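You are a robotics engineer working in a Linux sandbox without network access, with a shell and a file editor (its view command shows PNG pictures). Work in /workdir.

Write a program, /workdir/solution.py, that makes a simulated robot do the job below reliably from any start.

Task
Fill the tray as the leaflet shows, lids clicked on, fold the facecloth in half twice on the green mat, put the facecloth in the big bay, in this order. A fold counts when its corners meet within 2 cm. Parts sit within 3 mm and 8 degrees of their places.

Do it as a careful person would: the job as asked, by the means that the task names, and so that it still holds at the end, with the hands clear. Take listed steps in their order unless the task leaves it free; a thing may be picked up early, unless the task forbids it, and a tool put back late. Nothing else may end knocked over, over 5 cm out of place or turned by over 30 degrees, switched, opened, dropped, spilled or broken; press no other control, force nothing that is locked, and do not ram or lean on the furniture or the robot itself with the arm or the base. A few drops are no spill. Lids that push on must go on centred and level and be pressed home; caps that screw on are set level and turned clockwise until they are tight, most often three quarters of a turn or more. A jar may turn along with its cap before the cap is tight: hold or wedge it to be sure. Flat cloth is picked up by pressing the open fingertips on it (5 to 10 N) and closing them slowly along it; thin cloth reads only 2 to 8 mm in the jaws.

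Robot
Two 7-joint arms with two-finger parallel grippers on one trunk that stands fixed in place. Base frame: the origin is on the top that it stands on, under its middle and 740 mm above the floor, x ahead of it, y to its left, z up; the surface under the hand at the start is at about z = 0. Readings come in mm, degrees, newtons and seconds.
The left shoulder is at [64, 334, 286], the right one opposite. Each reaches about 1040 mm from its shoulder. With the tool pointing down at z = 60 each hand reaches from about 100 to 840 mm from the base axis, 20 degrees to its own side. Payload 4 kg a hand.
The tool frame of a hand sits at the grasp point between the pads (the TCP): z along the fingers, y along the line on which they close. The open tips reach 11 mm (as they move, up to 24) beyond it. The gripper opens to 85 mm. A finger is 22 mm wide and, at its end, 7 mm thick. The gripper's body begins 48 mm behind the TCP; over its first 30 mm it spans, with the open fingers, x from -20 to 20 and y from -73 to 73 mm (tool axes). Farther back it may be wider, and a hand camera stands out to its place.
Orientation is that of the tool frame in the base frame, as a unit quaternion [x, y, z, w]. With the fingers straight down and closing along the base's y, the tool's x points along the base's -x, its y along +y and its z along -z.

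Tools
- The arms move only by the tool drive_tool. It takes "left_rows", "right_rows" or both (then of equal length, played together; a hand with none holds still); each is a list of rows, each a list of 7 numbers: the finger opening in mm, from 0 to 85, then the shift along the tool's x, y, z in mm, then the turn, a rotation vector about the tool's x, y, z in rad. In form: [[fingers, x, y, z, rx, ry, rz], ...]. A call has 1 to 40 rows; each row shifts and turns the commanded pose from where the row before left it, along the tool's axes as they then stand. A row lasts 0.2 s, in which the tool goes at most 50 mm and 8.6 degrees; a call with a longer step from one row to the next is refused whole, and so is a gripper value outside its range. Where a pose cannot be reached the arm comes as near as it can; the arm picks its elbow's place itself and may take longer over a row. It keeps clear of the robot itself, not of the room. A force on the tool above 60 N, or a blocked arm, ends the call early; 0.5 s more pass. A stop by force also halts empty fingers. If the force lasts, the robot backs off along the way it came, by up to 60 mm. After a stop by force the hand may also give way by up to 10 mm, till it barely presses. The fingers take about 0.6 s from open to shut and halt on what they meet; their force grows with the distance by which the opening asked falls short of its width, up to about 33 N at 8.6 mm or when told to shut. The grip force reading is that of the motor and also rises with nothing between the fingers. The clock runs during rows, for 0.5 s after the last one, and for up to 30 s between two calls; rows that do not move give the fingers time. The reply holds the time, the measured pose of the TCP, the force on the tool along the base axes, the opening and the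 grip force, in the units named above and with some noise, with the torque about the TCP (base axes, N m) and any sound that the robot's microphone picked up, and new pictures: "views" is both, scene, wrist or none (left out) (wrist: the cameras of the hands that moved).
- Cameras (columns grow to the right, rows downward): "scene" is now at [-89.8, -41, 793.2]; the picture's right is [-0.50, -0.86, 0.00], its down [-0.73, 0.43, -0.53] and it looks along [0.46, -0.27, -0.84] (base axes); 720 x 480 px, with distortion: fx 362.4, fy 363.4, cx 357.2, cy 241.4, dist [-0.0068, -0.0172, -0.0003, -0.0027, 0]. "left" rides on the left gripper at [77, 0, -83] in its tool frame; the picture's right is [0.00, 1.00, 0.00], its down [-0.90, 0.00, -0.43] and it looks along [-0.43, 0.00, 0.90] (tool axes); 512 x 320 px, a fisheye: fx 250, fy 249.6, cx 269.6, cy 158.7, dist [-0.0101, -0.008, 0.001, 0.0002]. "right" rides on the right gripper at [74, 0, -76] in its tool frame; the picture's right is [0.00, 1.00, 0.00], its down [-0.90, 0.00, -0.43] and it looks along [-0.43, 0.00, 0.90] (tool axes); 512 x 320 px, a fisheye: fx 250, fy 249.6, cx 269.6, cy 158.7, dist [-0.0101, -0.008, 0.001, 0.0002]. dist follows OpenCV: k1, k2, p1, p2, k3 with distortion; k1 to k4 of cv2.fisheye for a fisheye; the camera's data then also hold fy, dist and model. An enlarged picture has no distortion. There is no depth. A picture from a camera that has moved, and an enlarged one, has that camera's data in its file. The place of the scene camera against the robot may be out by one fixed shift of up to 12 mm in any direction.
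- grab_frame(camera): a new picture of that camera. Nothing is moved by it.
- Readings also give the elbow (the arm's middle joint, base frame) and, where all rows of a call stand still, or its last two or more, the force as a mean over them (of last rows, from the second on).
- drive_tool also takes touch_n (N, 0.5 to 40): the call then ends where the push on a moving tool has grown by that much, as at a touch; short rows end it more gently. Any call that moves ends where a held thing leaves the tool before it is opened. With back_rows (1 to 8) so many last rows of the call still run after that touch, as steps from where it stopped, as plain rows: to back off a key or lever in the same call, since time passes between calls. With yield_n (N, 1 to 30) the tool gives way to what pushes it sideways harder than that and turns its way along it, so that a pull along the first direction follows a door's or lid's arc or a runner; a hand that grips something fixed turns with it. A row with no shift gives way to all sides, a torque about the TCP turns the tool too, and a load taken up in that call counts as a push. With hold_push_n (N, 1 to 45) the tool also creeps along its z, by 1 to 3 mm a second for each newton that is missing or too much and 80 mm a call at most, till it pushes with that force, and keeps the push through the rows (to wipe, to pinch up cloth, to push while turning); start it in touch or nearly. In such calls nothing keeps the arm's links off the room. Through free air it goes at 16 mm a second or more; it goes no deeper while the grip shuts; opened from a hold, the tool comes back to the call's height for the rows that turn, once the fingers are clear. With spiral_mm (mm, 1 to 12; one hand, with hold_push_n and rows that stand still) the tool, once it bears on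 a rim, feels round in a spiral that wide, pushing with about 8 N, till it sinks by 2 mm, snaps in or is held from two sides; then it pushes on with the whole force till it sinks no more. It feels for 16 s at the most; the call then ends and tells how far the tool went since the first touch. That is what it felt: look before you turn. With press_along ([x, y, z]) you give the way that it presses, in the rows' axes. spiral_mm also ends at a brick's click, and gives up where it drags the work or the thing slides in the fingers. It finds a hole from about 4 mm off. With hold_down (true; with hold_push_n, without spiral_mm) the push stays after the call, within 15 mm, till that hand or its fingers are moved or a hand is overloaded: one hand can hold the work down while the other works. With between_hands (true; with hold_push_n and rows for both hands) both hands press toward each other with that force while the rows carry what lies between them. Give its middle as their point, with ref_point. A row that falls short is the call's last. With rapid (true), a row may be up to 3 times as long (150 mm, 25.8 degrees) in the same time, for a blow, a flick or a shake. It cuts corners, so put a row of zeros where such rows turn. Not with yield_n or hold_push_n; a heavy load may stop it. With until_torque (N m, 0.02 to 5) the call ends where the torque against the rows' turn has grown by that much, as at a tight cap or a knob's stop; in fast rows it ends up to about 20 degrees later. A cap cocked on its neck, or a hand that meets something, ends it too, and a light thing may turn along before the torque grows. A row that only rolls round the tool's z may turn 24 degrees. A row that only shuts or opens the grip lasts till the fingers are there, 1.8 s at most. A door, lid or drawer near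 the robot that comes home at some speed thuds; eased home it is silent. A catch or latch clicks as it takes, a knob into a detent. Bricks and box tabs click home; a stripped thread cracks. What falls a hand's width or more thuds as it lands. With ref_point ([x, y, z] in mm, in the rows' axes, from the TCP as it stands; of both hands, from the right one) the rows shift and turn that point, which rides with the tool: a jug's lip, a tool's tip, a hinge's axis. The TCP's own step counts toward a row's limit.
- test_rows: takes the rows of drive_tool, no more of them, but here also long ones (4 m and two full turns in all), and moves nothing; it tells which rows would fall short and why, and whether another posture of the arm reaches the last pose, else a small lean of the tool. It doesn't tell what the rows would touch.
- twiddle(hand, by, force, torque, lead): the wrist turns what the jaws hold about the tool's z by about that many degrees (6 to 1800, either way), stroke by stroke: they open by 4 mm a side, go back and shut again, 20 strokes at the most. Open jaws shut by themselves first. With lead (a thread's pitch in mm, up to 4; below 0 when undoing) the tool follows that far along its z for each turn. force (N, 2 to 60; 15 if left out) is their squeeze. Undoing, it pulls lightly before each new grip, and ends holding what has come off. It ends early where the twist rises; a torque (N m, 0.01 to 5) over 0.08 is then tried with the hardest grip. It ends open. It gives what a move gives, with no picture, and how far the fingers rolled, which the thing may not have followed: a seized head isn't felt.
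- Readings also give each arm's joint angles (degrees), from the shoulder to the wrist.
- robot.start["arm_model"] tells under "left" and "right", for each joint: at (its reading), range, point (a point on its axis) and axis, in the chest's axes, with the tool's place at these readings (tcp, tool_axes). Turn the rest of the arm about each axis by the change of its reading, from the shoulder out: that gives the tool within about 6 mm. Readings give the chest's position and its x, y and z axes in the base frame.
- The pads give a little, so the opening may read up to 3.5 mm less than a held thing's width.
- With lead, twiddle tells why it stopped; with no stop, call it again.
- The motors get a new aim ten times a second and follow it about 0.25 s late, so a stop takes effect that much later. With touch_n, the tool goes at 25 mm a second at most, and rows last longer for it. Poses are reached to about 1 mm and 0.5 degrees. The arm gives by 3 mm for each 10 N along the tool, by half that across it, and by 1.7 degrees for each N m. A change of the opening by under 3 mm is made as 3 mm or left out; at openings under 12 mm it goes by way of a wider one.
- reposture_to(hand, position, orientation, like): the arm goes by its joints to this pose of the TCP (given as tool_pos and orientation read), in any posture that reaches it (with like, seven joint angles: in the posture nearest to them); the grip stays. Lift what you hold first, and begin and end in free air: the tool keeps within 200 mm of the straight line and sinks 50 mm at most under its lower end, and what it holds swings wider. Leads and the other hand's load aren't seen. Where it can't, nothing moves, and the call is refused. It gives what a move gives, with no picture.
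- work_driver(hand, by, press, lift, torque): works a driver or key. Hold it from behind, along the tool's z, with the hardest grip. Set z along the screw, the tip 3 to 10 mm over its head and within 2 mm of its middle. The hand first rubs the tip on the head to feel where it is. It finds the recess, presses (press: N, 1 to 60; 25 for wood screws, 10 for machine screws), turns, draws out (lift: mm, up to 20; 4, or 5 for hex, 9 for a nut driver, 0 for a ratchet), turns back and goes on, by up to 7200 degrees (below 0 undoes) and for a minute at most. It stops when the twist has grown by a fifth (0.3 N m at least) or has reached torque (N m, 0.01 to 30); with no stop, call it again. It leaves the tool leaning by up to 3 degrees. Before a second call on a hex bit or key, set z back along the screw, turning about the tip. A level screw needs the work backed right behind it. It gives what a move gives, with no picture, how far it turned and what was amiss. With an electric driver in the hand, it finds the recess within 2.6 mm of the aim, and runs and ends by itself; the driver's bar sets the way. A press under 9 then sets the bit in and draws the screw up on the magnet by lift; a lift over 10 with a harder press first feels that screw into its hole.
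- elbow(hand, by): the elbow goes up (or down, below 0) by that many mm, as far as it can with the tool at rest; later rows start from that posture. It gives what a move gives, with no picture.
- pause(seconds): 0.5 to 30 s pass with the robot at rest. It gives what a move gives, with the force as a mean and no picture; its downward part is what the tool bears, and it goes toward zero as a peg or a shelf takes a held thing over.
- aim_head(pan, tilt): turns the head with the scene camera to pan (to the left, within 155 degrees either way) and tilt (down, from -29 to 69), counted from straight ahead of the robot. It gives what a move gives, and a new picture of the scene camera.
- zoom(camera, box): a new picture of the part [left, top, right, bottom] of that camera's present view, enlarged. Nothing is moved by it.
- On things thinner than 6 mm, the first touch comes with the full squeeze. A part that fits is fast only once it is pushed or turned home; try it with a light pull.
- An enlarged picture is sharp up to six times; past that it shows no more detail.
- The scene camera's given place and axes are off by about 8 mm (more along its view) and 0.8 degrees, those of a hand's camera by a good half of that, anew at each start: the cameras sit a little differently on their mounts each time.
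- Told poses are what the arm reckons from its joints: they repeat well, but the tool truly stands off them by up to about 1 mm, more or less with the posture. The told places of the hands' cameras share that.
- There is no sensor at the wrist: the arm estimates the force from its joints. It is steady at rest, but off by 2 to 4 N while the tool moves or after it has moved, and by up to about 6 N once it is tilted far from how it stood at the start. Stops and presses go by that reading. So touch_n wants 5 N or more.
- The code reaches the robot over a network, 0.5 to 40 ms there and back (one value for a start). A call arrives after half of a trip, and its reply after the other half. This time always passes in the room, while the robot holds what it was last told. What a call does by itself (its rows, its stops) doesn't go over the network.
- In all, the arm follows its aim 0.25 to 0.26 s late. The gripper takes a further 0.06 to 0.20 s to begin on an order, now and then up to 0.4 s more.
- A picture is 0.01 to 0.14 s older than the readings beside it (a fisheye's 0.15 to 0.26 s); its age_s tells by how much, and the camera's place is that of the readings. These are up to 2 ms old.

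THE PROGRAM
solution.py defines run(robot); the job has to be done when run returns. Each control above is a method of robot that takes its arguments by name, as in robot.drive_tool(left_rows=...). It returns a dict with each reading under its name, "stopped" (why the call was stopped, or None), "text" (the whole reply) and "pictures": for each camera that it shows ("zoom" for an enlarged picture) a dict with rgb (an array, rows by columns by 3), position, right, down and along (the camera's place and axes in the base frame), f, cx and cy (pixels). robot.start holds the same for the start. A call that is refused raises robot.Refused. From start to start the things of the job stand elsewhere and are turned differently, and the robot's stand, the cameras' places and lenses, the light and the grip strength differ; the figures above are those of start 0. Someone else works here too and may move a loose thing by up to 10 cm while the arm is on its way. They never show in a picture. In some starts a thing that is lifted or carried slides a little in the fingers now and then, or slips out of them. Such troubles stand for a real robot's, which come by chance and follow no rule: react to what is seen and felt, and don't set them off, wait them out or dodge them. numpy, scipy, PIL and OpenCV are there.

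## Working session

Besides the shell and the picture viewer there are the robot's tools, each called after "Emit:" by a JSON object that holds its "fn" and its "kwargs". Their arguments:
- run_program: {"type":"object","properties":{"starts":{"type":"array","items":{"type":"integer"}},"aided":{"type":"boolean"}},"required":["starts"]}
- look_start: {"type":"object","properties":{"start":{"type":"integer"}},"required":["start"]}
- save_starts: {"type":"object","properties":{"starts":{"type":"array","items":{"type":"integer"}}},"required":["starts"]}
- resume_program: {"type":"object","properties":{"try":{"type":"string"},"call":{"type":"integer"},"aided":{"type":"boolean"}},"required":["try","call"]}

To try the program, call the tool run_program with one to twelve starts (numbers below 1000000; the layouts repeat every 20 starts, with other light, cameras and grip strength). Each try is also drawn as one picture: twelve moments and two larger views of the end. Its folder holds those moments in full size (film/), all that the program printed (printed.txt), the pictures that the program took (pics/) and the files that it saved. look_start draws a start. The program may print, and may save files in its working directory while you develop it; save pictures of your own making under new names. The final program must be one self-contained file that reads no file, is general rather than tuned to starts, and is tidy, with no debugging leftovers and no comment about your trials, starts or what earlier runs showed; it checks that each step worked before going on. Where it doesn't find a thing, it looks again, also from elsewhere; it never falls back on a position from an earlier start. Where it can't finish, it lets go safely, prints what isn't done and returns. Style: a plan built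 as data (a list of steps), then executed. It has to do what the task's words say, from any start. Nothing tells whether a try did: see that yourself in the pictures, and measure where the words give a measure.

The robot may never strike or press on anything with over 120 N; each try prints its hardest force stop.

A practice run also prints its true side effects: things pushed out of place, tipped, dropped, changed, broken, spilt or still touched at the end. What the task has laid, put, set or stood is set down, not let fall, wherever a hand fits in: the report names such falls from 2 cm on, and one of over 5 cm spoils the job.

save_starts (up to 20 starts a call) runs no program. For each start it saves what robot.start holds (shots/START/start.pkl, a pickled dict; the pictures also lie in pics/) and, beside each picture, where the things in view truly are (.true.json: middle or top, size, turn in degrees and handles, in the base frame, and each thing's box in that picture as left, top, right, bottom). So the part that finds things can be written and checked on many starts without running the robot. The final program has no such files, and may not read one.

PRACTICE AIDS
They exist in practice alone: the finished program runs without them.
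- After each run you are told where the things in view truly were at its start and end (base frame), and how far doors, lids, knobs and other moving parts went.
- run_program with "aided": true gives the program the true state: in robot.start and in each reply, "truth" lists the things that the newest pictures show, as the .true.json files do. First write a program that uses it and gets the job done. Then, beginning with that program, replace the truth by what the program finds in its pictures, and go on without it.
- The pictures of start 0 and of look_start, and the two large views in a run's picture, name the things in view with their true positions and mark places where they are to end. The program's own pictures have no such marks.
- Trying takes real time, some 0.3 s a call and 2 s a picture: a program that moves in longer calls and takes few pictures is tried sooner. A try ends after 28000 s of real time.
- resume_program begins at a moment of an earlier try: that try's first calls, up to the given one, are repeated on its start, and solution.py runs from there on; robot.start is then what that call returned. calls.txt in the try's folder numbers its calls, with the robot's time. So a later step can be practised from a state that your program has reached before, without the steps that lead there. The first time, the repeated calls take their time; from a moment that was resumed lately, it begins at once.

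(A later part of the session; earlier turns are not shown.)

```bash
cd /workdir && cat src/a_base.py src/a_pictures.py src/b_robot.py
```

```text
"""Packs a wash set: fills the tray, folds the facecloth twice and lays it in the big bay."""
import contextlib
import functools
import itertools
from dataclasses import dataclass

import cv2
import numpy as np
from scipy import ndimage, optimize
from scipy.spatial.transform import Rotation

UP = np.array([0.0, 0.0, 1.0])


class StepFailed(Exception):
    """A step could not be done, or its check did not pass."""


class Slipped(StepFailed):
    def __init__(self):
        super().__init__("what the hand held has left it")


# ---------------------------------------------------------------- geometry

def unit(v):
    v = np.asarray(v, float)
    return v / np.maximum(np.linalg.norm(v, axis=-1, keepdims=True), 1e-9)


def norm(v):
    return float(np.linalg.norm(v))


def wrap(angle, period=360.0):
    return (angle + period / 2) % period - period / 2


def heading(v):
    return float(np.degrees(np.arctan2(v[1], v[0])))


def toward(angle):
    return np.array([np.cos(np.radians(angle)), np.sin(np.radians(angle)), 0.0])


def at_height(p, z):
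    return np.array([p[0], p[1], z], float)


def turn(vector):
    return Rotation.from_rotvec(vector).as_matrix()


def turn_z(angle):
    return turn(UP * np.radians(angle))


def turn_between(a, b):
    """The rotation vector, in the axes of a, that takes the axes a to the axes b."""
    return Rotation.from_matrix(a.T @ b).as_rotvec()


def hand_axes(facing, lean=0.0, lean_to=0.0):
    """Fingers down with the camera toward `facing`; the wrist then leans by `lean` toward `lean_to`."""
    x = toward(facing)
    down = np.column_stack([x, np.cross(-UP, x), -UP])
    return turn(toward(lean_to + 90) * np.radians(lean)) @ down


def split_axes(axes):
    """A hand's axes as its facing and its lean (a rotation vector)."""
    axis = np.cross(-UP, axes[:, 2])
    lean = unit(axis) * np.arctan2(norm(axis), -axes[2, 2])
    return heading(turn(-lean) @ axes[:, 0]), lean


class Pose:
    """A place with axes. `pose @ x` takes points or another pose from its frame to the outer one."""

    def __init__(self, at=(0, 0, 0), axes=None):
        self.at = np.array(at, float)
        self.axes = np.eye(3) if axes is None else axes

    def __matmul__(self, other):
        if isinstance(other, Pose):
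            return Pose(self @ other.at, self.axes @ other.axes)
        return np.asarray(other, float) @ self.axes.T + self.at

    @property
    def inverse(self):
        return Pose(-self.at @ self.axes, self.axes.T)

    @property
    def yaw(self):
        return heading(self.axes[:, 0])

    @property
    def tilt(self):
        return float(np.degrees(np.arccos(np.clip(self.axes[2, 2], -1, 1))))

    def shifted(self, by):
        return Pose(self.at + by, self.axes)

    def raised(self, by):
        return self.shifted(UP * by)

    def angle_to(self, other):
        return float(np.degrees(norm(turn_between(self.axes, other.axes))))


def standing(x, y, z=0.0, yaw=0.0):
    return Pose((x, y, z), turn_z(yaw))


# ---------------------------------------------------------------- pictures

class View:
    """An undistorted picture of a hand's camera. Its pose follows that camera's mount correction."""

    def __init__(self, picture, hand):
        self.rgb = np.asarray(picture["rgb"], np.uint8)
        self.f = float(picture["f"])
        self.middle = np.array([picture["cx"], picture["cy"]], float)
        self.told_eye = np.array(picture["position"], float)
        self.told_axes = camera_axes(picture)
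        self.mount, self.table_tint = hand.mount, hand.table_tint
        self.tool = Pose(hand.pose.at, self.told_axes @ hand.camera.axes.T)
        self.opening = hand.width
        self.other_hand = hand.other.bodies()
        self.memo = {}

    @property
    def eye(self):
        return self.told_eye + self.told_axes @ self.mount[:3]

    @property
    def axes(self):
        return self.told_axes @ turn(np.radians(self.mount[3:]))

    def project(self, points):
        local = (np.asarray(points, float) - self.eye) @ self.axes
        return local[..., :2] / np.maximum(local[..., 2:], 1e-3) * self.f + self.middle

    def rays(self, pixels):
        flat = (np.asarray(pixels, float) - self.middle) / self.f
        return unit(np.concatenate([flat, np.ones_like(flat[..., :1])], -1) @ self.axes.T)

    def on_level(self, pixels, z):
        rays, eye = self.rays(pixels), self.eye
        return eye + rays * (z - eye[2]) / np.minimum(rays[..., 2:], -1e-3)

    def frames(self, pixels, border=2):
        size = np.array(self.rgb.shape[1::-1])
        return np.all((pixels >= border) & (pixels <= size - 1 - border), -1)


def camera_axes(picture):
    return Rotation.from_matrix(np.column_stack([picture[k] for k in ("right", "down", "along")])).as_matrix()


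def sample(image, pixels):
    """Bilinear values of an image at an array of (column, row) pixels."""
    flat = np.clip(pixels, -1e4, 1e4).astype(np.float32).reshape(-1, 2)
    grid = np.concatenate([flat, np.zeros((1024 - len(flat) % 1024, 2), np.float32)]).reshape(-1, 1024, 2)
    values = cv2.remap(image, grid, None, cv2.INTER_LINEAR, borderMode=cv2.BORDER_REPLICATE)
    return values.reshape((-1,) + image.shape[2:])[:len(flat)].reshape(pixels.shape[:-1] + image.shape[2:])


def disc(radius):
    return cv2.getStructuringElement(cv2.MORPH_ELLIPSE, (2 * radius + 1,) * 2)


def per_view(function):
    """Works a picture's derived map out only once."""
    @functools.wraps(function)
    def remembered(view, *arguments):
        if (function, arguments) not in view.memo:
            view.memo[function, arguments] = function(view, *arguments)
        return view.memo[function, arguments]
    return remembered


def tints(rgb):
    """Logs of red over green, of green over blue and of the brightness."""
    logs = np.log(cv2.GaussianBlur(rgb.astype(np.float32), (0, 0), 1) + 6)
    return np.dstack([logs[..., 0] - logs[..., 1], logs[..., 1] - logs[..., 2], logs.max(2)])


def usual_tint(rgb):
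    """A first guess of the table's tint: the middle of the brighter half of a picture."""
    values = tints(np.asarray(rgb)).reshape(-1, 3)
    return np.median(values[values[:, 2] > np.median(values[:, 2])], 0)


# Each paint against the table: its palest tint, its deepest tint, a tolerance, and its range of brightness.
PAINTS = {
    "wood": ((0.14, 0.19), (0.25, 0.37), 0.06, (-1.3, 1.0)),
    "brown": ((0.14, 0.08), (0.32, 0.26), 0.05, (-2.0, -0.2)),
    "horn": ((0.22, 0.10), (0.45, 0.32), 0.07, (-3.0, -0.7)),
    "teal": ((-0.3, 0.02), (-0.9, 0.09), 0.08, (-1.2, 1.0)),
    "mat": ((-0.26, -0.02), (-0.34, -0.02), 0.06, (-2.0, -0.4)),
    "cream": ((0.02, 0.05), (0.04, 0.10), 0.03, (0.0, 1.0)),
    "blue": ((-0.22, -0.33), (-0.7, -0.8), 0.09, (-1.6, 0.6)),
    "sky": ((-0.12, -0.15), (-0.3, -0.33), 0.05, (-0.9, 1.0)),
    "orange": ((0.21, 0.42), (0.4, 1.3), 0.07, (-0.8, 1.0)),
    "red": ((0.4, 0.09), (1.2, 0.06), 0.12, (-1.2, 1.0)),
    "white": ((0.12, 0.08), (-0.03, -0.1), 0.05, (-0.6, 1.0)),
    "paper": ((-0.02, -0.1), (0.08, 0.08), 0.06, (-0.3, 1.0)),
    "": ((0.0, 0.0), (0.1, 0.1), 0.1, (-3.0, 1.0)),
}


@per_view
def tint_map(view):
    return tints(view.rgb) - view.table_tint.astype(np.float32)


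@per_view
def paint_map(view, paint):
    """For each pixel, from 0 to 1, how much it looks like this paint."""
    pale, deep, tolerance, brightness = (np.float32(value) for value in PAINTS[paint])
    tint, light = tint_map(view)[..., :2] - pale, tint_map(view)[..., 2]
    share = np.clip(tint @ (deep - pale) / np.sum((deep - pale) ** 2), 0, 1)
    miss = np.sum((tint - share[..., None] * (deep - pale)) ** 2, -1) / tolerance ** 2
    return np.exp(-0.5 * (miss + ((light - np.clip(light, *brightness)) / 0.35) ** 2))


# ---------------------------------------------------------------- the robot

UPPER_ARM, FOREARM, WRIST_TO_TCP = 421.0, 314.0, 309.5
ROW_TIME = 0.2
FAST, STEADY, CARRYING, SLOW = 230.0, 130.0, 90.0, 50.0


def tip_reach(opening):
    """How far the fingertips stand beyond the TCP at this opening."""
    return float(np.interp(opening, [0, 20, 40, 60, 70, 85], [24.0, 24.1, 22.5, 19.0, 16.4, 11.0]))


class Hand:
    def __init__(self, rig, side):
        self.rig, self.side = rig, side
        start = rig.robot.start
        points = np.array(start["arm_model"][side]["point"]) + start["chest position"]
        self.shoulder = at_height(points[0], points[1][2])
        self.lens = start["pictures"][side]
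        self.camera = self.pose.inverse @ Pose(self.lens["position"], camera_axes(self.lens))
        self.wrist = wrist_shape(self.camera.at)
        self.mount = np.zeros(6)
        self.table_tint = usual_tint(self.lens["rgb"])
        self.fingers = 85.0

    @property
    def other(self):
        return self.rig.left if self is self.rig.right else self.rig.right

    def reading(self, name):
        return np.array(self.rig.readings[f"{self.side}_{name}"], float)

    @property
    def pose(self):
        return Pose(self.reading("tool_pos"), Rotation.from_quat(self.reading("orientation")).as_matrix())

    @property
    def width(self):
        return float(self.reading("width"))

    @property
    def force(self):
        return self.reading("ft_force")

    def outward(self, point):
        return heading(np.asarray(point) - self.shoulder)

    def wrist_angles(self, pose):
        """The forearm's twist, the wrist's bend and the hand's roll at this pose, with the elbow up."""
        span = pose @ [0, 0, -WRIST_TO_TCP] - self.shoulder
        length, out = norm(span), toward(heading(span))
        cosine = (length ** 2 + FOREARM ** 2 - UPPER_ARM ** 2) / (2 * length * FOREARM)
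        dip = np.arccos(np.clip(cosine, -1, 1)) - np.arcsin(span[2] / length)
        forearm = [-UP * np.cos(dip) - out * np.sin(dip), [-out[1], out[0], 0], out * np.cos(dip) - UP * np.sin(dip)]
        (_, _, xz), (_, _, yz), (zx, zy, zz) = np.array(forearm) @ pose.axes
        return np.degrees([np.arctan2(yz, xz), np.arccos(np.clip(zz, -1, 1)), np.arctan2(zy, zx)])

    def roll(self, pose):
        """How far the camera is turned from facing away from the shoulder; the joint ends at 175."""
        return self.wrist_angles(pose)[2]

    def slack(self, pose):
        """The least room, in mm or degrees, that the joints have at this pose."""
        length = norm(pose @ [0, 0, -WRIST_TO_TCP] - self.shoulder)
        twist, bend, roll = np.abs(self.wrist_angles(pose))
        return min(UPPER_ARM + FOREARM - 6 - length, length - 262, 110 - twist, 114 - bend, bend - 12, 155 - roll)

    def leaned(self, point, facing, room=8):
        """The most upright pose at this point that the arm reaches with some room."""
        poses = [Pose(point, hand_axes(facing, sign * lean, self.outward(point)))
                 for lean in range(0, 61, 3) for sign in (-1, 1)]
        return next((p for p in poses if self.slack(p) >= room), None) or max(poses, key=self.slack)

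    def drawn_in(self, pose):
        """This pose, drawn toward the shoulder as far as the arm's length asks."""
        span = pose @ [0, 0, -WRIST_TO_TCP] - self.shoulder
        excess = norm(span[:2]) - np.sqrt(max((UPPER_ARM + FOREARM - 11) ** 2 - span[2] ** 2, 0))
        return pose.shifted(-toward(heading(span)) * max(excess, 0))

    def between(self, start, goal):
        """The straight way between two poses as a function of the share gone, and its turn in degrees."""
        (facing, lean), (goal_facing, goal_lean) = split_axes(start.axes), split_axes(goal.axes)
        rolled = self.roll(goal) - self.roll(start)
        swing = rolled + wrap(goal_facing - facing - rolled)

        def pose_at(share):
            return Pose(start.at + (goal.at - start.at) * share,
                        turn(lean + (goal_lean - lean) * share) @ hand_axes(facing + swing * share))
        return pose_at, abs(swing) * 0.3 + np.hypot(swing * 0.7, np.degrees(norm(goal_lean - lean)))

    def move(self, *poses, speed=FAST, fingers=None, rest=0, **options):
        if fingers is not None:
            self.fingers = float(np.clip(fingers, 0, 85))
        return self.rig.move({self: poses}, speed, rest, **options)

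    def shift(self, by, **options):
        return self.move(self.pose.shifted(by), **options)

    def settle_at(self, pose, within=0.35):
        """Goes to a pose nearby and takes out what is left of the error."""
        for _ in range(3):
            if norm(self.pose.at - pose.at) < within and self.pose.angle_to(pose) < 0.4:
                break
            self.move(pose, speed=SLOW, rest=1)

    def tuck_elbow(self):
        """Turns an elbow that has drifted back to its place, a little away from the other arm."""
        angles = self.reading("joint angles")
        drift = angles[2] - (40 if self is self.rig.left else -10)
        if abs(drift) > 28:
            like = angles - drift * np.array([0.75, 0, 1, 0, -0.3, 0, 0])
            with contextlib.suppress(StepFailed):
                self.rig.call("reposture_to", hand=self.side, position=self.reading("tool_pos").tolist(),
                              orientation=self.reading("orientation").tolist(), like=like.tolist())
            log('  tuck', self.side, angles.round(), self.reading("joint angles").round())

    def set_fingers(self, opening, rows=1, rest=1, **options):
        steps = list(np.linspace(min(self.width, 85), opening, rows + 1)[1:]) + [opening] * rest
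        self.fingers = float(opening)
        return self.rig.drive({self: [[w, 0, 0, 0, 0, 0, 0] for w in np.clip(steps, 0, 85)]}, **options)

    def stay(self, rows, **options):
        return self.rig.drive({self: [[self.fingers, 0, 0, 0, 0, 0, 0]] * rows}, **options)

    def press_down(self, force, rows, **options):
        return self.stay(rows, hold_push_n=force, press_along=(-UP @ self.pose.axes).tolist(), **options)

    def bodies(self):
        return [(gripper_shape(round(self.width)), self.pose), (self.wrist, self.pose)]

    def gap_to_other(self, pose, other_pose=None, limit=30.0):
        """The room between both hands at these poses."""
        for pair in itertools.product(*((gripper_shape(40), hand.wrist) for hand in (self, self.other))):
            limit = gap_between(pair[0], pose, pair[1], other_pose or self.other.pose, limit)
        return limit

    def look(self, point=None, radius=None):
        """An enlarged picture around a point, or a wide one of all that lies before the fingers."""
        height, width = self.lens["rgb"].shape[:2]
        middle, half = np.array([self.lens["cx"], 140.0]), 140.0
        if point is not None:
            local = (self.pose @ self.camera).inverse @ point - self.mount[:3]
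            off_axis = np.arctan2(norm(local[:2]), local[2])
            middle = unit(local[:2]) * off_axis * self.lens["f"] + [self.lens["cx"], self.lens["cy"]]
            half = float(np.clip(self.lens["f"] * np.arctan2(radius, norm(local)), 36, 150))
        middle = np.clip(middle, half, [width - half, height - half])
        box = [int(round(v)) for v in (*(middle - half), *(middle + half))]
        return View(self.rig.call("zoom", camera=self.side, box=box)["pictures"]["zoom"], self)


class Rig:
    """The robot with its latest readings."""

    def __init__(self, robot):
        self.robot = robot
        self.readings = dict(robot.start)
        self.clicks = 0
        self.left, self.right = Hand(self, "left"), Hand(self, "right")

    def call(self, name, **arguments):
        try:
            reply = getattr(self.robot, name)(**arguments)
        except self.robot.Refused as refusal:
            raise StepFailed(f"the robot refused {name}: {refusal}") from None
        self.readings.update(reply)
        self.clicks += any(sound in str(reply.get("heard")) for sound in ("click", "snap"))
        return reply

    def drive(self, rows, **options):
        """Plays rows for one hand or both; returns the reply of the last call made."""
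        for first in range(0, len(next(iter(rows.values()))), 40):
            lists = {f"{hand.side}_rows": np.array(r[first:first + 40], float).tolist() for hand, r in rows.items()}
            reply = self.call("drive_tool", **lists, **options)
            if reply["stopped"]:
                break
        return reply

    def move(self, paths, speed=FAST, rest=0, **options):
        """Takes each hand through its poses, all in step, easing in and out."""
        last = {hand: hand.pose for hand in paths}
        rows = {hand: [] for hand in paths}
        legs = list(zip(*paths.values()))
        for number, goals in enumerate(legs):
            ways = {hand: hand.between(last[hand], goal) for hand, goal in zip(paths, goals)}
            count = max(max(norm(way(1).at - way(0).at) / (speed * ROW_TIME), angle / np.clip(speed / 20, 3, 7.5))
                        for way, angle in ways.values())
            steps = [1.0] * max(1, int(np.ceil(count)))
            if speed > SLOW and count > 0.6:
                steps = [0.45] * (number == 0) + steps + [0.6, 0.25] * (number == len(legs) - 1)
            for share in np.cumsum(steps) / sum(steps):
                for hand, (way, _) in ways.items():
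                    pose = way(share)
                    rows[hand].append([hand.fingers, *(last[hand].inverse @ pose.at),
                                       *turn_between(last[hand].axes, pose.axes)])
                    last[hand] = pose
        for hand in paths:
            rows[hand] += [[hand.fingers, 0, 0, 0, 0, 0, 0]] * rest
        return self.drive(rows, **options)
```

```bash
cd /workdir && cat src/c_shapes.py
```

```text
# ---------------------------------------------------------------- shapes

class Solid:
    """A convex body between two polygons with equally many corners."""

    def __init__(self, lower, upper, paint=None):
        n = len(lower)
        self.corners, self.paint = np.vstack([lower, upper]), paint
        i, j = np.arange(n), (np.arange(n) + 1) % n
        sides = unit(np.cross(upper[j] - lower[i], upper[i] - lower[j]))
        self.normals = np.vstack([sides, -UP, UP])
        self.offsets = (self.corners @ self.normals.T).max(0)
        self.edges = np.vstack([np.c_[i, j], np.c_[i, j] + n, np.c_[j, j + n]])
        self.faces = np.vstack([np.c_[i, [n] * n], np.c_[i, [n + 1] * n], np.c_[i, j]])
        self.sharp = np.arange(3 * n) < (3 * n if n == 4 else 2 * n)
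        self.crisp = np.ones(3 * n, bool)

    def smooth(self, lower=True, upper=True):
        """Marks rims that only show where they are part of the outline."""
        n = len(self.corners) // 2
        self.sharp[:n], self.sharp[n:2 * n] = not lower, not upper
        return self

    def only(self, lower=False, upper=False, sides=False):
        """Keeps the edges that are crisp enough in pictures to measure by."""
        self.crisp = np.repeat([lower, upper, sides], len(self.corners) // 2)
        return self

    def showing(self, eye):
        front = (self.normals @ eye > self.offsets)[self.faces]
        return self.crisp & np.where(self.sharp, front.any(1), front[:, 0] != front[:, 1])

    def distance(self, points):
        return (points @ self.normals.T - self.offsets).max(-1)

    def entry(self, points, eye, skin=0.0):
        """At which share of the way from the eye to each point the line enters the body, if it does."""
        near = eye @ self.normals.T - self.offsets + skin
        slope = (points - eye) @ self.normals.T
        cut = -near / np.where(np.abs(slope) < 1e-9, 1e-9, slope)
        enters = np.where(slope <= -1e-9, cut, 0).max(-1)
        return np.where(enters < np.where(slope <= -1e-9, 9, cut).min(-1), enters, np.inf)


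def rectangle(x0, x1, y0, y1, z):
    return np.array([[x0, y0, z], [x1, y0, z], [x1, y1, z], [x0, y1, z]], float)


def oval(a, b, z, x=0.0, y=0.0):
    angles = np.linspace(0, 2 * np.pi, 32, endpoint=False)
    return np.column_stack([x + a * np.cos(angles), y + b * np.sin(angles), np.full(32, float(z))])


def mouth(radius):
    return np.vstack([oval(r, r, 0) for r in radius * np.linspace(0.4, 1, 7)])


def rounded(length, width, radius, z):
    angles = np.radians([quarter + a for quarter in (0, 90, 180, 270) for a in (1, 30, 60, 89)])
    arc = np.column_stack([np.cos(angles), np.sin(angles)])
    return np.c_[np.sign(arc) * [length / 2 - radius, width / 2 - radius] + arc * radius, np.full(16, float(z))]


def block(length, width, z0, z1, x=0.0, y=0.0, paint=None):
    span = x - length / 2, x + length / 2, y - width / 2, y + width / 2
    return Solid(rectangle(*span, z0), rectangle(*span, z1), paint)


def drum(radius, z0, z1, top=None, x=0.0, y=0.0, paint=None):
    top = top or radius
    return Solid(oval(radius, radius, z0, x, y), oval(top, top, z1, x, y), paint)


def ring(outer, inner, z0, z1, x=0.0, y=0.0, paint=None):
    return [drum(outer, z0, z1, None, x, y, paint), drum(inner, z1 - 0.01, z1, None, x, y)]


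def fence(length, width, wall, z0, z1, x=0.0, y=0.0, paint=None):
    """Four walls with these outer measures."""
    return ([block(wall, width, z0, z1, x + s * (length - wall) / 2, y, paint) for s in (-1, 1)]
            + [block(length - 2 * wall, wall, z0, z1, x, y + s * (width - wall) / 2, paint) for s in (-1, 1)])


def tops(solids):
    return [s.only(upper=True) for s in solids]


def inner_tops(solids):
    for s in tops(solids):
        s.crisp &= s.normals[s.faces[:, 0]] @ s.corners.mean(0) < -1
    return solids


class Shape:
    def __init__(self, *solids):
        self.solids = solids
        self.corners = np.vstack([s.corners for s in solids])
        firsts = np.cumsum([0] + [len(s.corners) for s in solids])
        self.edges = np.vstack([s.edges + first for s, first in zip(solids, firsts)])
        self.size = np.ptp(self.corners, axis=0)
        self.middle = self.corners.min(0) + self.size / 2
        self.radius = float(np.linalg.norm(self.corners - self.middle, axis=1).max())
        self.cloud = self.along(self.edges, 3.0)[0]

    def crust(self):
        """Points all over the surface."""
        spans = zip(self.corners.min(0), self.corners.max(0), (self.size // 9 + 2).astype(int))
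        points = np.stack(np.meshgrid(*(np.linspace(*span) for span in spans)), -1).reshape(-1, 3)
        return np.vstack([self.cloud[::2], points[np.abs(self.distance(points) + 3) < 4]])

    def spread(self, edges, spacing):
        """Evenly spaced spots on these edges: each spot's edge and its share of the way along it."""
        lengths = np.linalg.norm(self.corners[edges[:, 1]] - self.corners[edges[:, 0]], axis=1)
        ends = np.cumsum(lengths)
        marks = np.arange(spacing / 2, lengths.sum(), spacing)
        which = np.minimum(np.searchsorted(ends, marks), len(edges) - 1)
        return edges[which], 1 - (ends[which] - marks) / lengths[which]

    def along(self, edges, spacing):
        edges, share = self.spread(edges, spacing)
        a, b = self.corners[edges[:, 0]], self.corners[edges[:, 1]]
        return a + (b - a) * share[:, None], unit(b - a)

    def hides(self, points, eye, skin=0.15):
        return np.min([s.entry(points, eye, skin) for s in self.solids], 0) < 1

    def distance(self, points):
        return np.min([s.distance(points) for s in self.solids], 0)

    def outline(self, eye, spacing):
        """Points and directions of the edges that can be seen from this eye."""
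        showing = np.concatenate([s.showing(eye) for s in self.solids])
        points, directions = self.along(self.edges[showing], spacing)
        seen = ~self.hides(points, eye)
        return points[seen], directions[seen]

    def patches(self, eye, count=22):
        """Points that this eye sees with their paints, and points just beside the outline."""
        first, second = np.linalg.svd((self.middle - eye)[None])[2][1:]
        steps = np.linspace(-1.15, 1.15, count) * self.radius
        grid = (self.middle + steps[:, None, None] * first + steps[:, None] * second).reshape(-1, 3)
        entries = np.array([s.entry(grid, eye) for s in self.solids])
        hit = np.isfinite(entries.min(0))
        beside = ndimage.binary_dilation(hit.reshape(count, count), np.ones((3, 3))).ravel() & ~hit
        paints = np.array([s.paint or "" for s in self.solids])[entries.argmin(0)]
        return eye + (grid - eye)[hit] * entries.min(0)[hit, None], paints[hit], grid[beside]


@functools.cache
def gripper_shape(opening):
    """The gripper with its fingers, in the tool frame."""
    tip, side = tip_reach(opening), opening / 2
    solids = [block(40, 120 + opening * 0.2, -94, -64), block(40, 60, -64, -48)]
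    for s in (-1, 1):
        def span(half, near, far, z):
            return rectangle(-half, half, *sorted((s * near, s * far)), z)
        solids += [block(22, 7, tip - 38, tip, y=s * (side + 3.5)),
                   Solid(span(14, side, side + 27, tip - 38), span(8, side + 6, side + 13, tip - 5)),
                   Solid(span(22, 2 + side * 0.5, 58 + side * 0.38, -66), span(15, side, side + 29, tip - 37))]
    return Shape(*solids)


def wrist_shape(lens):
    """All of the hand behind the gripper's linkage, with its camera at `lens`."""
    return Shape(drum(38, -145, -94), drum(46, -310, -145), block(24, 34, -118, -77, x=-43),
                 block(44, 92, -160, -133, x=57), block(36, 28, lens[2] - 30, lens[2] + 7, x=lens[0] + 4),
                 block(40, 12, -122, lens[2] - 14, x=55))


def soap_shape():
    levels = [rounded(67 - 2 * inset, 39 - 2 * inset, 4.6 - inset, z)
              for inset, z in ((3.2, 0), (1.1, 1.5), (0, 4), (0, 19.3), (1.1, 21.8), (3.2, 23.3))]
    return Shape(*(Solid(lower, upper, "cream").smooth() for lower, upper in zip(levels, levels[1:])))


def leaflet_shape():
    """A board that leans back, with the frames of its panels."""
    def on_board(x0, x1, low, high):
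        (y0, z0), (y1, z1) = (np.array([-96.0, 12.0]) + np.array([0.53, 0.848]) * share for share in (low, high))
        return Solid(rectangle(x0, x1, y0, y0 + 0.1, z0), rectangle(x0, x1, y1, y1 + 0.1, z1), "paper")
    panels = [on_board(x - 49, x + 49, low, low + 80) for x in (-150, -50, 50, 150) for low in (11, 93, 175)]
    stand = Solid(rectangle(-209, 209, -102, 96, 0), rectangle(-209, 209, 62, 66, 264)).only()
    return Shape(on_board(-210, 210, 0, 297), *panels, stand)


def gap_between(first, first_pose, second, second_pose, limit=25.0):
    """The room between two shapes, counted up to `limit`; below 0 where they overlap."""
    if norm(first_pose @ first.middle - second_pose @ second.middle) < first.radius + second.radius + limit:
        for shape, other, place in ((first, second, first_pose.inverse @ second_pose),
                                    (second, first, second_pose.inverse @ first_pose)):
            points = place @ other.cloud
            near = points[np.all(np.abs(points - shape.middle) < shape.size / 2 + max(limit, 0), 1)]
            limit = float(shape.distance(near).min(initial=limit))
    return limit


# ---------------------------------------------------------------- the things of the job

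@dataclass(frozen=True, eq=False)
class Grip:
    """Fingertips at `tips`, closing along the heading `across` on this width; in the thing's frame or in `frame`.
    It still holds `rise` mm higher."""
    tips: tuple
    across: float
    width: float
    rise: float = 3.0
    frame: Pose = Pose()

    def pose(self, pitch=0.0, flipped=False):
        facing = self.across + (90 if flipped else -90)
        axes = hand_axes(facing, pitch, facing)
        upright, aslant = np.abs(toward(pitch)[:2])
        tips = np.array(self.tips) + UP * 8 * aslant + axes[:, 2] * 6 * max(aslant - upright, 0)
        return self.frame @ Pose(tips - axes[:, 2] * tip_reach(self.width), axes)


@dataclass(frozen=True, eq=False)
class Thing:
    """`period` is the turn in degrees after which it looks the same; 0 for what is round. `girths` are heights and
    widths at which it can be gripped from any side. `detail` marks the teeth or the mouth that tell its ends apart."""
    name: str
    paint: str
    period: int
    shape: Shape
    grips: tuple = ()
    girths: tuple = ()
    detail: np.ndarray = None

    def alike(self, pose):
        """All the poses that cannot be told from this one."""
        return [pose @ standing(0, 0, 0, yaw) for yaw in range(0, 360, self.period or 15)]

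    def grips_at(self, pose):
        """Its grips; where it has fallen over, those that close level across its body."""
        if pose.tilt < 15:
            return self.grips
        level = [Grip((0, 0, height), heading(pose.axes[2]) + 90, width, 0) for height, width in self.girths]
        return (*level, *self.grips) if not level or (self.period and pose.tilt < 75) else level

    def resting(self, axes):
        """Its pose when it rests, turned like this, with its middle over the origin."""
        return Pose(at_height(-axes @ self.shape.middle, -(self.shape.corners @ axes[2]).min()), axes)


UPRIGHT, ON_SIDE, ON_END = np.eye(3), turn([np.pi / 2, 0, 0]), turn([0, np.pi / 2, 0])
RINGS = tops([*ring(14.5, 11.5, 8, 34, 72, -66, "wood"), *ring(13, 11, 8, 20, 30, -100, "wood"),
              *ring(18, 15.6, 8, 22, 72, -132, "wood")])
TRAY = Thing("tray", "wood", 360, Shape(*RINGS, block(210, 330, 0, 8, paint="wood").only(), *tops([
    *fence(210, 330, 6, 8, 28, paint="wood"), block(198, 6, 8, 28, y=-36, paint="wood"),
    block(94, 66, 8, 15, -48, -120, "wood"), block(100, 14, 8, 20, -44, -57, "wood")])))
BIG_BAY, BIG_BAY_SIZE = standing(0, 63, 8), np.array([198.0, 192.0])
MAT = Thing("green mat", "mat", 180, Shape(block(380, 360, -0.1, 0, paint="mat").only(upper=True)))
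MAST = Thing("robot's mast", "", 360, Shape(drum(52, 0, 60), block(170, 84, 60, 140, -8), block(50, 44, 140, 900, -60)))
ARM_FOOT = Thing("right arm's foot", "", 360, Shape(drum(50, 0, 200), drum(62, 200, 345), block(40, 60, 0, 105, -45)))
LEAFLET = Thing("wash set leaflet", "paper", 360, leaflet_shape())
HOLDER = Thing("brush holder", "brown", 360, Shape(
    block(43.6, 169.4, 0, 8, paint="brown"), block(18, 107, 8, 20, y=27, paint="brown").only(upper=True),
    drum(17, 8, 30, y=-62, paint="brown").only(upper=True, sides=True)))
CASE = Thing("soap case", "teal", 180, Shape(
    block(84.7, 56.7, 0, 10, paint="teal"), *tops(fence(78.3, 50.3, 2, 10, 19, paint="teal")),
    *inner_tops(fence(74.3, 46.3, 1.2, 10, 17.8, paint="teal"))),
    (Grip((0, 23.5, 11.5), 90, 3.2), Grip((37.5, 0, 11.5), 0, 3.2)))
SOAP = Thing("soap bar", "cream", 180, soap_shape(), (Grip((0, 0, 11), 90, 39), Grip((0, 0, 11), 0, 67)))
LID = Thing("soap case lid", "teal", 180, Shape(block(84.6, 56.6, 0, 21.8, paint="teal")),
            (Grip((0, 0, 11), 90, 56.6),))
COMB = Thing("pocket comb", "horn", 180, Shape(block(89.5, 3.6, 0, 34, paint="horn")),
             (Grip((0, 0, 17), 90, 3.6), *(Grip((x, 17, -0.4), 90, 34, 0, Pose(axes=ON_SIDE.T)) for x in (0, 25, -25))),
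             detail=np.array(list(itertools.product(range(-36, 37), (-1.8, 1.8), (25, 28)))))
BRUSH = Thing("toothbrush", "blue", 360, Shape(
    drum(9, 0, 57, paint="blue").smooth(False), drum(11.4, 57, 60, paint="blue"),
    drum(10.3, 60, 64, paint="blue").smooth(), drum(10.3, 64, 77, 2.7, paint="blue").smooth(),
    drum(2.7, 77, 97, paint="blue").smooth(), block(9, 3.8, 97, 119, y=1.4, paint="blue"),
    block(8.3, 6, 99.6, 117, y=-3.5, paint="white")), (Grip((0, 0, 90), 0, 9),), ((30, 18), (10, 18)))
BRUSH_CAP = Thing("toothbrush cap", "sky", 0, Shape(drum(11.95, 0, 63.7, paint="sky")), (Grip((0, 0, 36), 0, 24),),
                  ((24, 24), (42, 24), (6, 24)), mouth(10))
TUBE = Thing("toothpaste tube", "red", 180, Shape(drum(12.7, 0, 20, paint="red"), *(
    Solid(*(oval(13 + (z - 20) * 0.092, 13 - (z - 20) * 0.176, z) for z in span), paint).smooth(True, span[1] < 90)
    for span, paint in (((20, 34), "white"), ((34, 47), "red"), ((47, 90), "white")))), (Grip((0, 0, 55), 90, 14),),
    ((14, 26), (4, 25.4)))
BALM = Thing("balm stick", "orange", 0, Shape(
    drum(8.45, 0, 33.3, paint="orange"), drum(6.4, 33.3, 46, paint="white"), drum(5.2, 46, 49.3),
    drum(5.2, 49.3, 52, 3)), (Grip((0, 0, 18), 0, 17),), ((14, 17), (4, 17)))
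BALM_CAP = Thing("balm cap", "orange", 0, Shape(drum(8.9, 0, 21.4, paint="orange")), (Grip((0, 0, 5), 0, 18),),
                 ((4, 18),), mouth(7.2))
```

```bash
cd /workdir && cat src/d_fit.py
```

```text
# ---------------------------------------------------------------- fitting shapes to pictures

PLAIN = 0.005


@per_view
def gradients(view):
    logs = np.log(cv2.GaussianBlur(view.rgb.astype(np.float32), (0, 0), 1.2) + 30)
    grey = logs.mean(2, keepdims=True)
    image = 0.6 * grey + 1.5 * (logs - grey)
    return [cv2.Sobel(image, cv2.CV_32F, *order, scale=1 / 8) for order in ((1, 0), (0, 1))]


def edge_evidence(over, beside):
    """From 0 to 1, given how steeply the picture changes across a line and along it."""
    strength = np.maximum(over - 1.2 * beside - 0.003, 0)
    return strength / (strength + 0.02)


@per_view
def edge_maps(view, blur):
    """For eight directions of an edge, the evidence for one within about `blur` pixels."""
    gx, gy = gradients(view)
    steep = [np.linalg.norm(gx * float(np.cos(a)) + gy * float(np.sin(a)), axis=-1) for a in np.arange(8) * np.pi / 8]
    widened = (cv2.dilate(edge_evidence(steep[k - 4], steep[k]), disc(blur // 2)) for k in range(8))
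    return np.array([cv2.GaussianBlur(image, (0, 0), blur / 2) for image in widened], np.float16)


def silhouette(view, shape, pose, grow=0):
    mask = np.zeros(view.rgb.shape[:2], np.uint8)
    for solid in shape.solids:
        corners = pose @ solid.corners
        corners = corners[(corners - view.eye) @ view.axes[:, 2] > 3]
        if len(corners) > 2:
            cv2.fillConvexPoly(mask, cv2.convexHull(np.clip(view.project(corners), -2e4, 2e4).astype(np.int32)), 1)
    return cv2.dilate(mask, np.ones((2 * grow + 1,) * 2)) > 0


@per_view
def open_pixels(view):
    """Where the camera's own fingers are not in the way."""
    clear = ~silhouette(view, gripper_shape(round(view.opening)), view.tool, 3)
    clear[[0, -1]] = clear[:, [0, -1]] = False
    return clear


def tally(view, maps, points, layers=0):
    """For each row of points, the mean of the maps where the view shows them and the share that it shows."""
    pixels = np.clip(view.project(points) + 0.5, 0, np.array(view.rgb.shape[1::-1]) - 1).astype(int)
    seen = open_pixels(view)[pixels[..., 1], pixels[..., 0]]
    return np.array([(maps[layers, pixels[..., 1], pixels[..., 0]] * seen).mean(-1, float), seen.mean(-1)])


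def unscreened(view, points, screens):
    seen = np.ones(len(points), bool)
    for shape, pose in (*screens, *view.other_hand):
        seen &= ~shape.hides(pose.inverse @ points, pose.inverse @ view.eye, skin=0.3)
    seen[0] = True
    return seen


def match(views, thing, pose, slides=np.zeros((1, 3)), tolerance=0.8, screens=()):
    """From 0 to 1, how well edges and colours show the thing at this pose, for each of the slides."""
    shape, totals = thing.shape, np.zeros((3, 2, len(slides)))
    for view in views:
        middle = pose @ shape.middle
        if not view.frames(view.project(middle + slides), -100).any():
            continue
        eye = pose.inverse @ (view.eye - slides.mean(0))
        points, directions = shape.outline(eye, max(shape.radius / 25, tolerance * 2))
        along = view.project(pose @ (points + directions)) - view.project(pose @ points)
        bins = np.rint(np.arctan2(along[:, 1], along[:, 0]) * 8 / np.pi).astype(int) % 8
        blur = int(np.clip(1.5 ** round(np.log(tolerance * view.f / norm(middle - view.eye)) / np.log(1.5)), 2, 25))
        seen = unscreened(view, pose @ points, screens)
        totals[0] += tally(view, edge_maps(view, blur), pose @ points[seen] + slides[:, None], bins[seen])
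        inside, paints, beside = shape.patches(eye, 15 if len(slides) > 1 else 31)
        seen = unscreened(view, pose @ inside, screens)
        for paint in set(paints[seen]):
            chosen = seen & (paints == paint)
            totals[1] += (tally(view, paint_map(view, paint)[None], pose @ inside[chosen] + slides[:, None])
                          * chosen.sum() / seen.sum())
        totals[2] += tally(view, paint_map(view, thing.paint)[None], pose @ beside + slides[:, None])
    edges, colour, spill = totals[:, 0] / (totals[:, 1] + 0.1)
    return np.sqrt(edges * colour * (1 - 0.6 * spill))


@functools.cache
def grid(reach, step):
    steps = np.arange(-(reach // step), reach // step + 1) * step
    return np.array([(x, y, 0.0) for x in steps for y in steps])


def search_step(thing):
    return float(np.clip(thing.shape.radius / 13, 2.5, 9))


def turned_ways(thing, rest, first, last):
    """A way to rest, turned from one heading to another in steps fine enough for a search."""
    step = np.degrees(1.8 * search_step(thing) / thing.shape.radius)
    return [standing(0, 0, 0, yaw) @ rest for yaw in np.arange(first, last + 0.1, step)]


def search(views, thing, middle, reach, ways):
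    """Likely poses of a thing that rests in one of these ways within `reach` of a point, the best first."""
    step = search_step(thing)
    tile = min(max(60, thing.shape.radius), reach)
    marks = np.array([s.corners.mean(0) for s in thing.shape.solids if s.paint == thing.paint]) * [0.3, 0.3, 1]
    found = []
    for corner, way in itertools.product(grid(reach + 0.9 * tile, 2 * tile), ways):
        pose, slides = way.shifted(middle + corner), grid(tile, step)
        colour, seen = sum(tally(v, paint_map(v, thing.paint)[None], pose @ marks + slides[:, None]) for v in views)
        slides = slides[colour / (seen + 0.3) > 0.2]
        if len(slides):
            scores = match(views, thing, pose, slides, step)
            found.append((scores.max(), pose.shifted(slides[scores.argmax()])))
    distinct = []
    for _, pose in sorted(found, key=lambda entry: -entry[0]):
        if all(norm(pose.at - other.at) > 4 * step or pose.angle_to(other) > 40 for other in distinct):
            distinct.append(pose)
            yield pose


def paint_spots(views, thing, middle, reach, known):
    """Points above the table where all views show a patch of the thing's paint, apart from the known things."""
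    ground = grid(reach, 4)
    points = at_height(middle, 0) + ground + np.arange(2, 70, 4)[:, None, None] * UP
    colour, seen = sum(tally(view, paint_map(view, thing.paint)[None], points[..., None, :]) for view in views)
    votes = (colour / (seen + 0.5)) ** 3
    for shape, pose in known:
        votes[votes > 0.05] *= shape.distance(pose.inverse @ points[votes > 0.05]) > 3
    side = round(np.sqrt(len(ground)))
    near, around = (ndimage.gaussian_filter(votes.reshape(-1, side, side), np.array([0.5, k, k]) * thing.shape.radius / 14,
                                            mode=("constant", "nearest", "nearest")) for k in (1, 2))
    votes = near - 1.3 * around
    peaks = np.flatnonzero((votes == ndimage.maximum_filter(votes, 13)) & (votes > 0.15 * votes.max()))
    return points.reshape(-1, 3)[peaks[np.argsort(-votes.ravel()[peaks])]]


def climb(views, thing, pose, tolerances, screens=()):
    """Turns and shifts a pose in all ways, in ever finer steps, while the pictures agree better; returns score and pose."""
    cube = np.array(list(itertools.product((0, -0.5, 0.5, -1, 1), repeat=3)))
    for tolerance in tolerances:
        for _ in range(6):
            middle = pose @ thing.shape.middle
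            steps = np.diag([1.2 * tolerance / max(np.delete(thing.shape.size, k)) * 2 for k in range(3)]).clip(0, 0.5)
            turned = [pose.axes @ turn(step) for step in (np.zeros(3), *steps, *-steps)]
            poses = [Pose(middle - axes @ thing.shape.middle, axes) for axes in turned]
            scores = np.array([match(views, thing, way, cube * tolerance, tolerance, screens) for way in poses])
            which, slide = np.unravel_index(scores.argmax(), scores.shape)
            pose = poses[which].shifted(cube[slide] * tolerance)
            if which == 0:
                break
    return scores.max(), pose


def search_tumbled(views, thing, spot):
    """Likely poses, turned any way, of a thing whose paint shows about this spot."""
    painted = np.mean([solid.corners.mean(0) for solid in thing.shape.solids if solid.paint == thing.paint], 0)
    step = thing.shape.radius / 8
    slides = np.array(list(itertools.product(range(-2, 3), repeat=3))) * step
    found = []
    for axes in Rotation.random(400 if thing.period == 180 else 200, 0).as_matrix():
        pose = Pose(spot - axes @ painted, axes)
        scores = match(views, thing, pose, slides, step)
        found.append((scores.max(), pose.shifted(slides[scores.argmax()])))
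    return [climb(views, thing, pose, (step, step / 2)) for _, pose in sorted(found, key=lambda entry: -entry[0])[:5]]


def busyness(views, thing, pose, screens):
    """How much the pictures vary where the thing's teeth or mouth would be."""
    values = []
    for view in views:
        points = pose @ thing.detail[~thing.shape.hides(thing.detail, pose.inverse @ view.eye)]
        if len(points):
            pixels = view.project(points[unscreened(view, points, screens)])
            if min(cv2.minAreaRect(np.float32(pixels))[1]) > 0.25 * view.f * min(thing.shape.size) / norm(view.eye - pose.at):
                values += list(np.linalg.norm(np.hstack([sample(g, pixels) for g in gradients(view)]), axis=1))
    return float(np.mean(values)) if len(values) > 60 else PLAIN


def right_way_up(views, thing, pose, screens):
    """Tells a thing's ends apart: by its teeth or mouth if it has them, or else by how well the pictures agree."""
    ways = [pose, pose @ Pose(UP * thing.shape.size[2], ON_SIDE @ ON_SIDE)]
    if thing.detail is not None:
        log('  busy', *['%.4f' % busyness(views, thing, way, screens) for way in ways])
        return max(ways, key=lambda way: busyness(views, thing, way, screens))
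    if not thing.girths:
        return min(ways, key=lambda way: way.tilt)
    spun = [way @ standing(0, 0, 0, yaw) for way in ways for yaw in np.arange(0, thing.period or 1, 11.25)]
    return max(spun, key=lambda way: match(views, thing, way, screens=screens)[0])


def levelled(thing, pose):
    """The pose set level on the table or on the tray's floor, if it nearly stands so on a flat side."""
    side = np.abs(pose.axes[2]).argmax()
    normal = pose.axes[:, side] * np.sign(pose.axes[2, side])
    rest = thing.resting(turn(np.cross(normal, UP)) @ pose.axes)
    shift = pose @ thing.shape.middle - rest @ thing.shape.middle
    floor = min((0, BIG_BAY.at[2]), key=lambda level: abs(level - shift[2]))
    is_level = (side == 2 or not thing.girths) and normal[2] > 0.998 and abs(shift[2] - floor) < 3
    return rest.shifted(at_height(shift, floor)) if is_level else pose


class EdgeScan:
    """How strong an edge the picture shows across each of a shape's edge points, `reach` mm to either side."""

    def __init__(self, view, points, directions, reach):
        inside = view.frames(view.project(points), 4)
        self.view, self.inside, self.points = view, inside, points[inside]
        self.pixels = view.project(self.points)
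        along = unit(view.project(self.points + directions[inside] * 0.1) - self.pixels)
        self.across = along[:, ::-1] * [-1, 1]
        self.scale = view.f / norm(points.mean(0) - view.eye)
        self.half = int(reach * self.scale) + 3
        self.offsets = np.arange(-self.half, self.half + 1.0)
        spots = self.pixels[:, None] + self.across[:, None] * self.offsets[:, None]
        gx, gy = (np.mean([sample(g, spots + along[:, None] * k) for k in (-2, 0, 2)], 0) for g in gradients(view))
        over, beside = (np.linalg.norm(gx * d[:, None, :1] + gy * d[:, None, 1:], axis=-1)
                        for d in (self.across, along))
        middle, before, after = over[:, 1:-1], over[:, :-2], over[:, 2:]
        self.peaks = self.offsets[1:-1] + (after - before) / np.maximum(4 * middle - 2 * before - 2 * after, 1e-9)
        self.weights = ((middle > before) & (middle >= after)) * edge_evidence(over, beside)[:, 1:-1]

    def shift_to(self, points):
        """How many pixels these points lie across the edge from the scanned ones."""
        return np.sum((self.view.project(points) - self.pixels) * self.across, -1)

    def support(self, shifts, blur):
        """The summed evidence for edges at these shifts; the last axis runs over the points."""
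        sigma = max(blur * self.scale, 1.0)
        spread = np.minimum(ndimage.gaussian_filter1d(self.weights, sigma, axis=1, mode="constant") * sigma * 2.5, 1)
        columns = np.clip(np.rint(shifts).astype(int) + self.half - 1, 0, spread.shape[1] - 1)
        return spread[np.arange(len(spread)), columns].sum(-1)

    def nearest(self, shifts, blur):
        """For each point the likeliest edge near its shift, and a weight."""
        sigma = max(blur * self.scale, 1.2)
        likely = self.weights * np.exp(-0.5 * (np.clip(self.peaks - shifts[:, None], -999, 999) / sigma) ** 2)
        best = np.arange(len(likely)), likely.argmax(1)
        return np.where(likely[best] > 0, self.peaks[best], shifts), likely[best]


def slopes_of(function, count):
    base = function(np.zeros(count))
    return np.column_stack([(function(step) - base) / 0.02 for step in np.eye(count) * 0.02])


def solve_scans(scans, slopes, shifts, blurs, stiffness, pull=0.0):
    """The change of parameters that lays the scanned points on edges, starting from these shifts."""
    cuts = np.cumsum([len(s.points) for s in scans])[:-1]
    for blur in blurs:
        found, weights = np.hstack([s.nearest(part, blur) for s, part in zip(scans, np.split(shifts, cuts))])
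        weighted = slopes.T * weights
        change = np.linalg.solve(weighted @ slopes + np.diag(stiffness), weighted @ found - stiffness * pull)
        shifts = slopes @ change
    return change, weights


def scan_shape(view, shape, pose, reach, screens=()):
    """Scans for the edges of a shape that neither the camera's own hand nor the `screens` hide."""
    points, directions = shape.outline(pose.inverse @ view.eye, max(0.6, shape.radius / 50))
    points, directions = pose @ points, directions @ pose.axes.T
    seen = unscreened(view, points, (*screens, (gripper_shape(round(view.opening)), view.tool)))
    return EdgeScan(view, points[seen], directions[seen], reach)


def best_slide(scans, reach, ways=((1, 0, 0), (0, 1, 0))):
    """The shift along these ways, up to `reach`, that lays most scanned points on edges."""
    steps = np.linspace(-reach, reach, 25)
    slides = np.array(list(itertools.product(steps, repeat=len(ways))))
    score = sum(s.support(slides @ [s.shift_to(s.points + way) for way in ways], reach / 24) for s in scans)
    return slides[np.argmax(score * (1 - 0.03 * np.linalg.norm(slides, axis=1) / reach))] @ np.array(ways)


ON_TABLE = (20, 20, 0.01, 0.01, 0.01, 20)
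LOOSE = (20, 20, 1.0, 2.0, 2.0, 20)
FREE = (20,) * 6
IN_SEAT = (1, 1, 0.1, 0.5, 0.5, 1)


def refine(views, shape, pose, reach, play=ON_TABLE, screens=(), frame=None):
    """Lays a shape's edges on the pictures'. `play` is how far it may go along and about the frame's axes."""
    frame = frame or Pose(pose @ shape.middle)
    ways = frame.axes.T[np.argsort(play[:3])[1:]]
    total = np.zeros(6)

    def moved(change):
        return frame @ Pose(change[:3], turn(np.radians(change[3:]))) @ frame.inverse @ pose

    for span in (reach, max(reach / 2.5, 1), max(reach / 6, 0.8)):
        now = moved(total)
        scans = [s for s in (scan_shape(v, shape, now, span * 1.8, screens) for v in views) if len(s.points) > 5]
        if not scans:
            break
        slopes = slopes_of(lambda change: np.concatenate(
            [s.shift_to(moved(total + change) @ (now.inverse @ s.points)) for s in scans]), 6)
        slide = best_slide(scans, span, ways)
        start = np.concatenate([s.shift_to(s.points + slide) for s in scans])
        blurs = np.maximum(span * np.array([0.4, 0.3, 0.25, 0.2, 0.2]), 0.3)
        total += solve_scans(scans, slopes, start, blurs, 8 / np.square(play), total)[0]
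    return moved(total)


def fit_mount(views, shape, pose, reaches, pose_known=False):
    """Corrects the mount of the camera that took these views of one fixed thing; returns its pose and the support."""
    mount = views[0].mount
    for reach in reaches:
        scans = [scan_shape(v, shape, pose, reach * 1.5) for v in views]

        def moved(change):
            return standing(*(pose.at[:2] + change[6:8]), pose.at[2], pose.yaw + change[8])

        def shifts_by(change):
            mount[:] += change[:6]
            shifts = [s.shift_to(moved(change) @ (pose.inverse @ s.points)) for s in scans]
            mount[:] -= change[:6]
            return np.concatenate(shifts)

        start = np.concatenate([s.shift_to(s.points + best_slide([s], reach)) for s in scans])
        stiffness = np.array([5.0] * 3 + [500.0] * 3 + [1e9 if pose_known else 1e-3] * 3)
        change, weights = solve_scans(scans, slopes_of(shifts_by, 9), start, [max(reach / 12, 0.4)] * 4,
                                      stiffness, np.r_[mount, 0, 0, 0])
        mount += change[:6]
        pose = moved(change)
    return pose, float(weights.mean())
```

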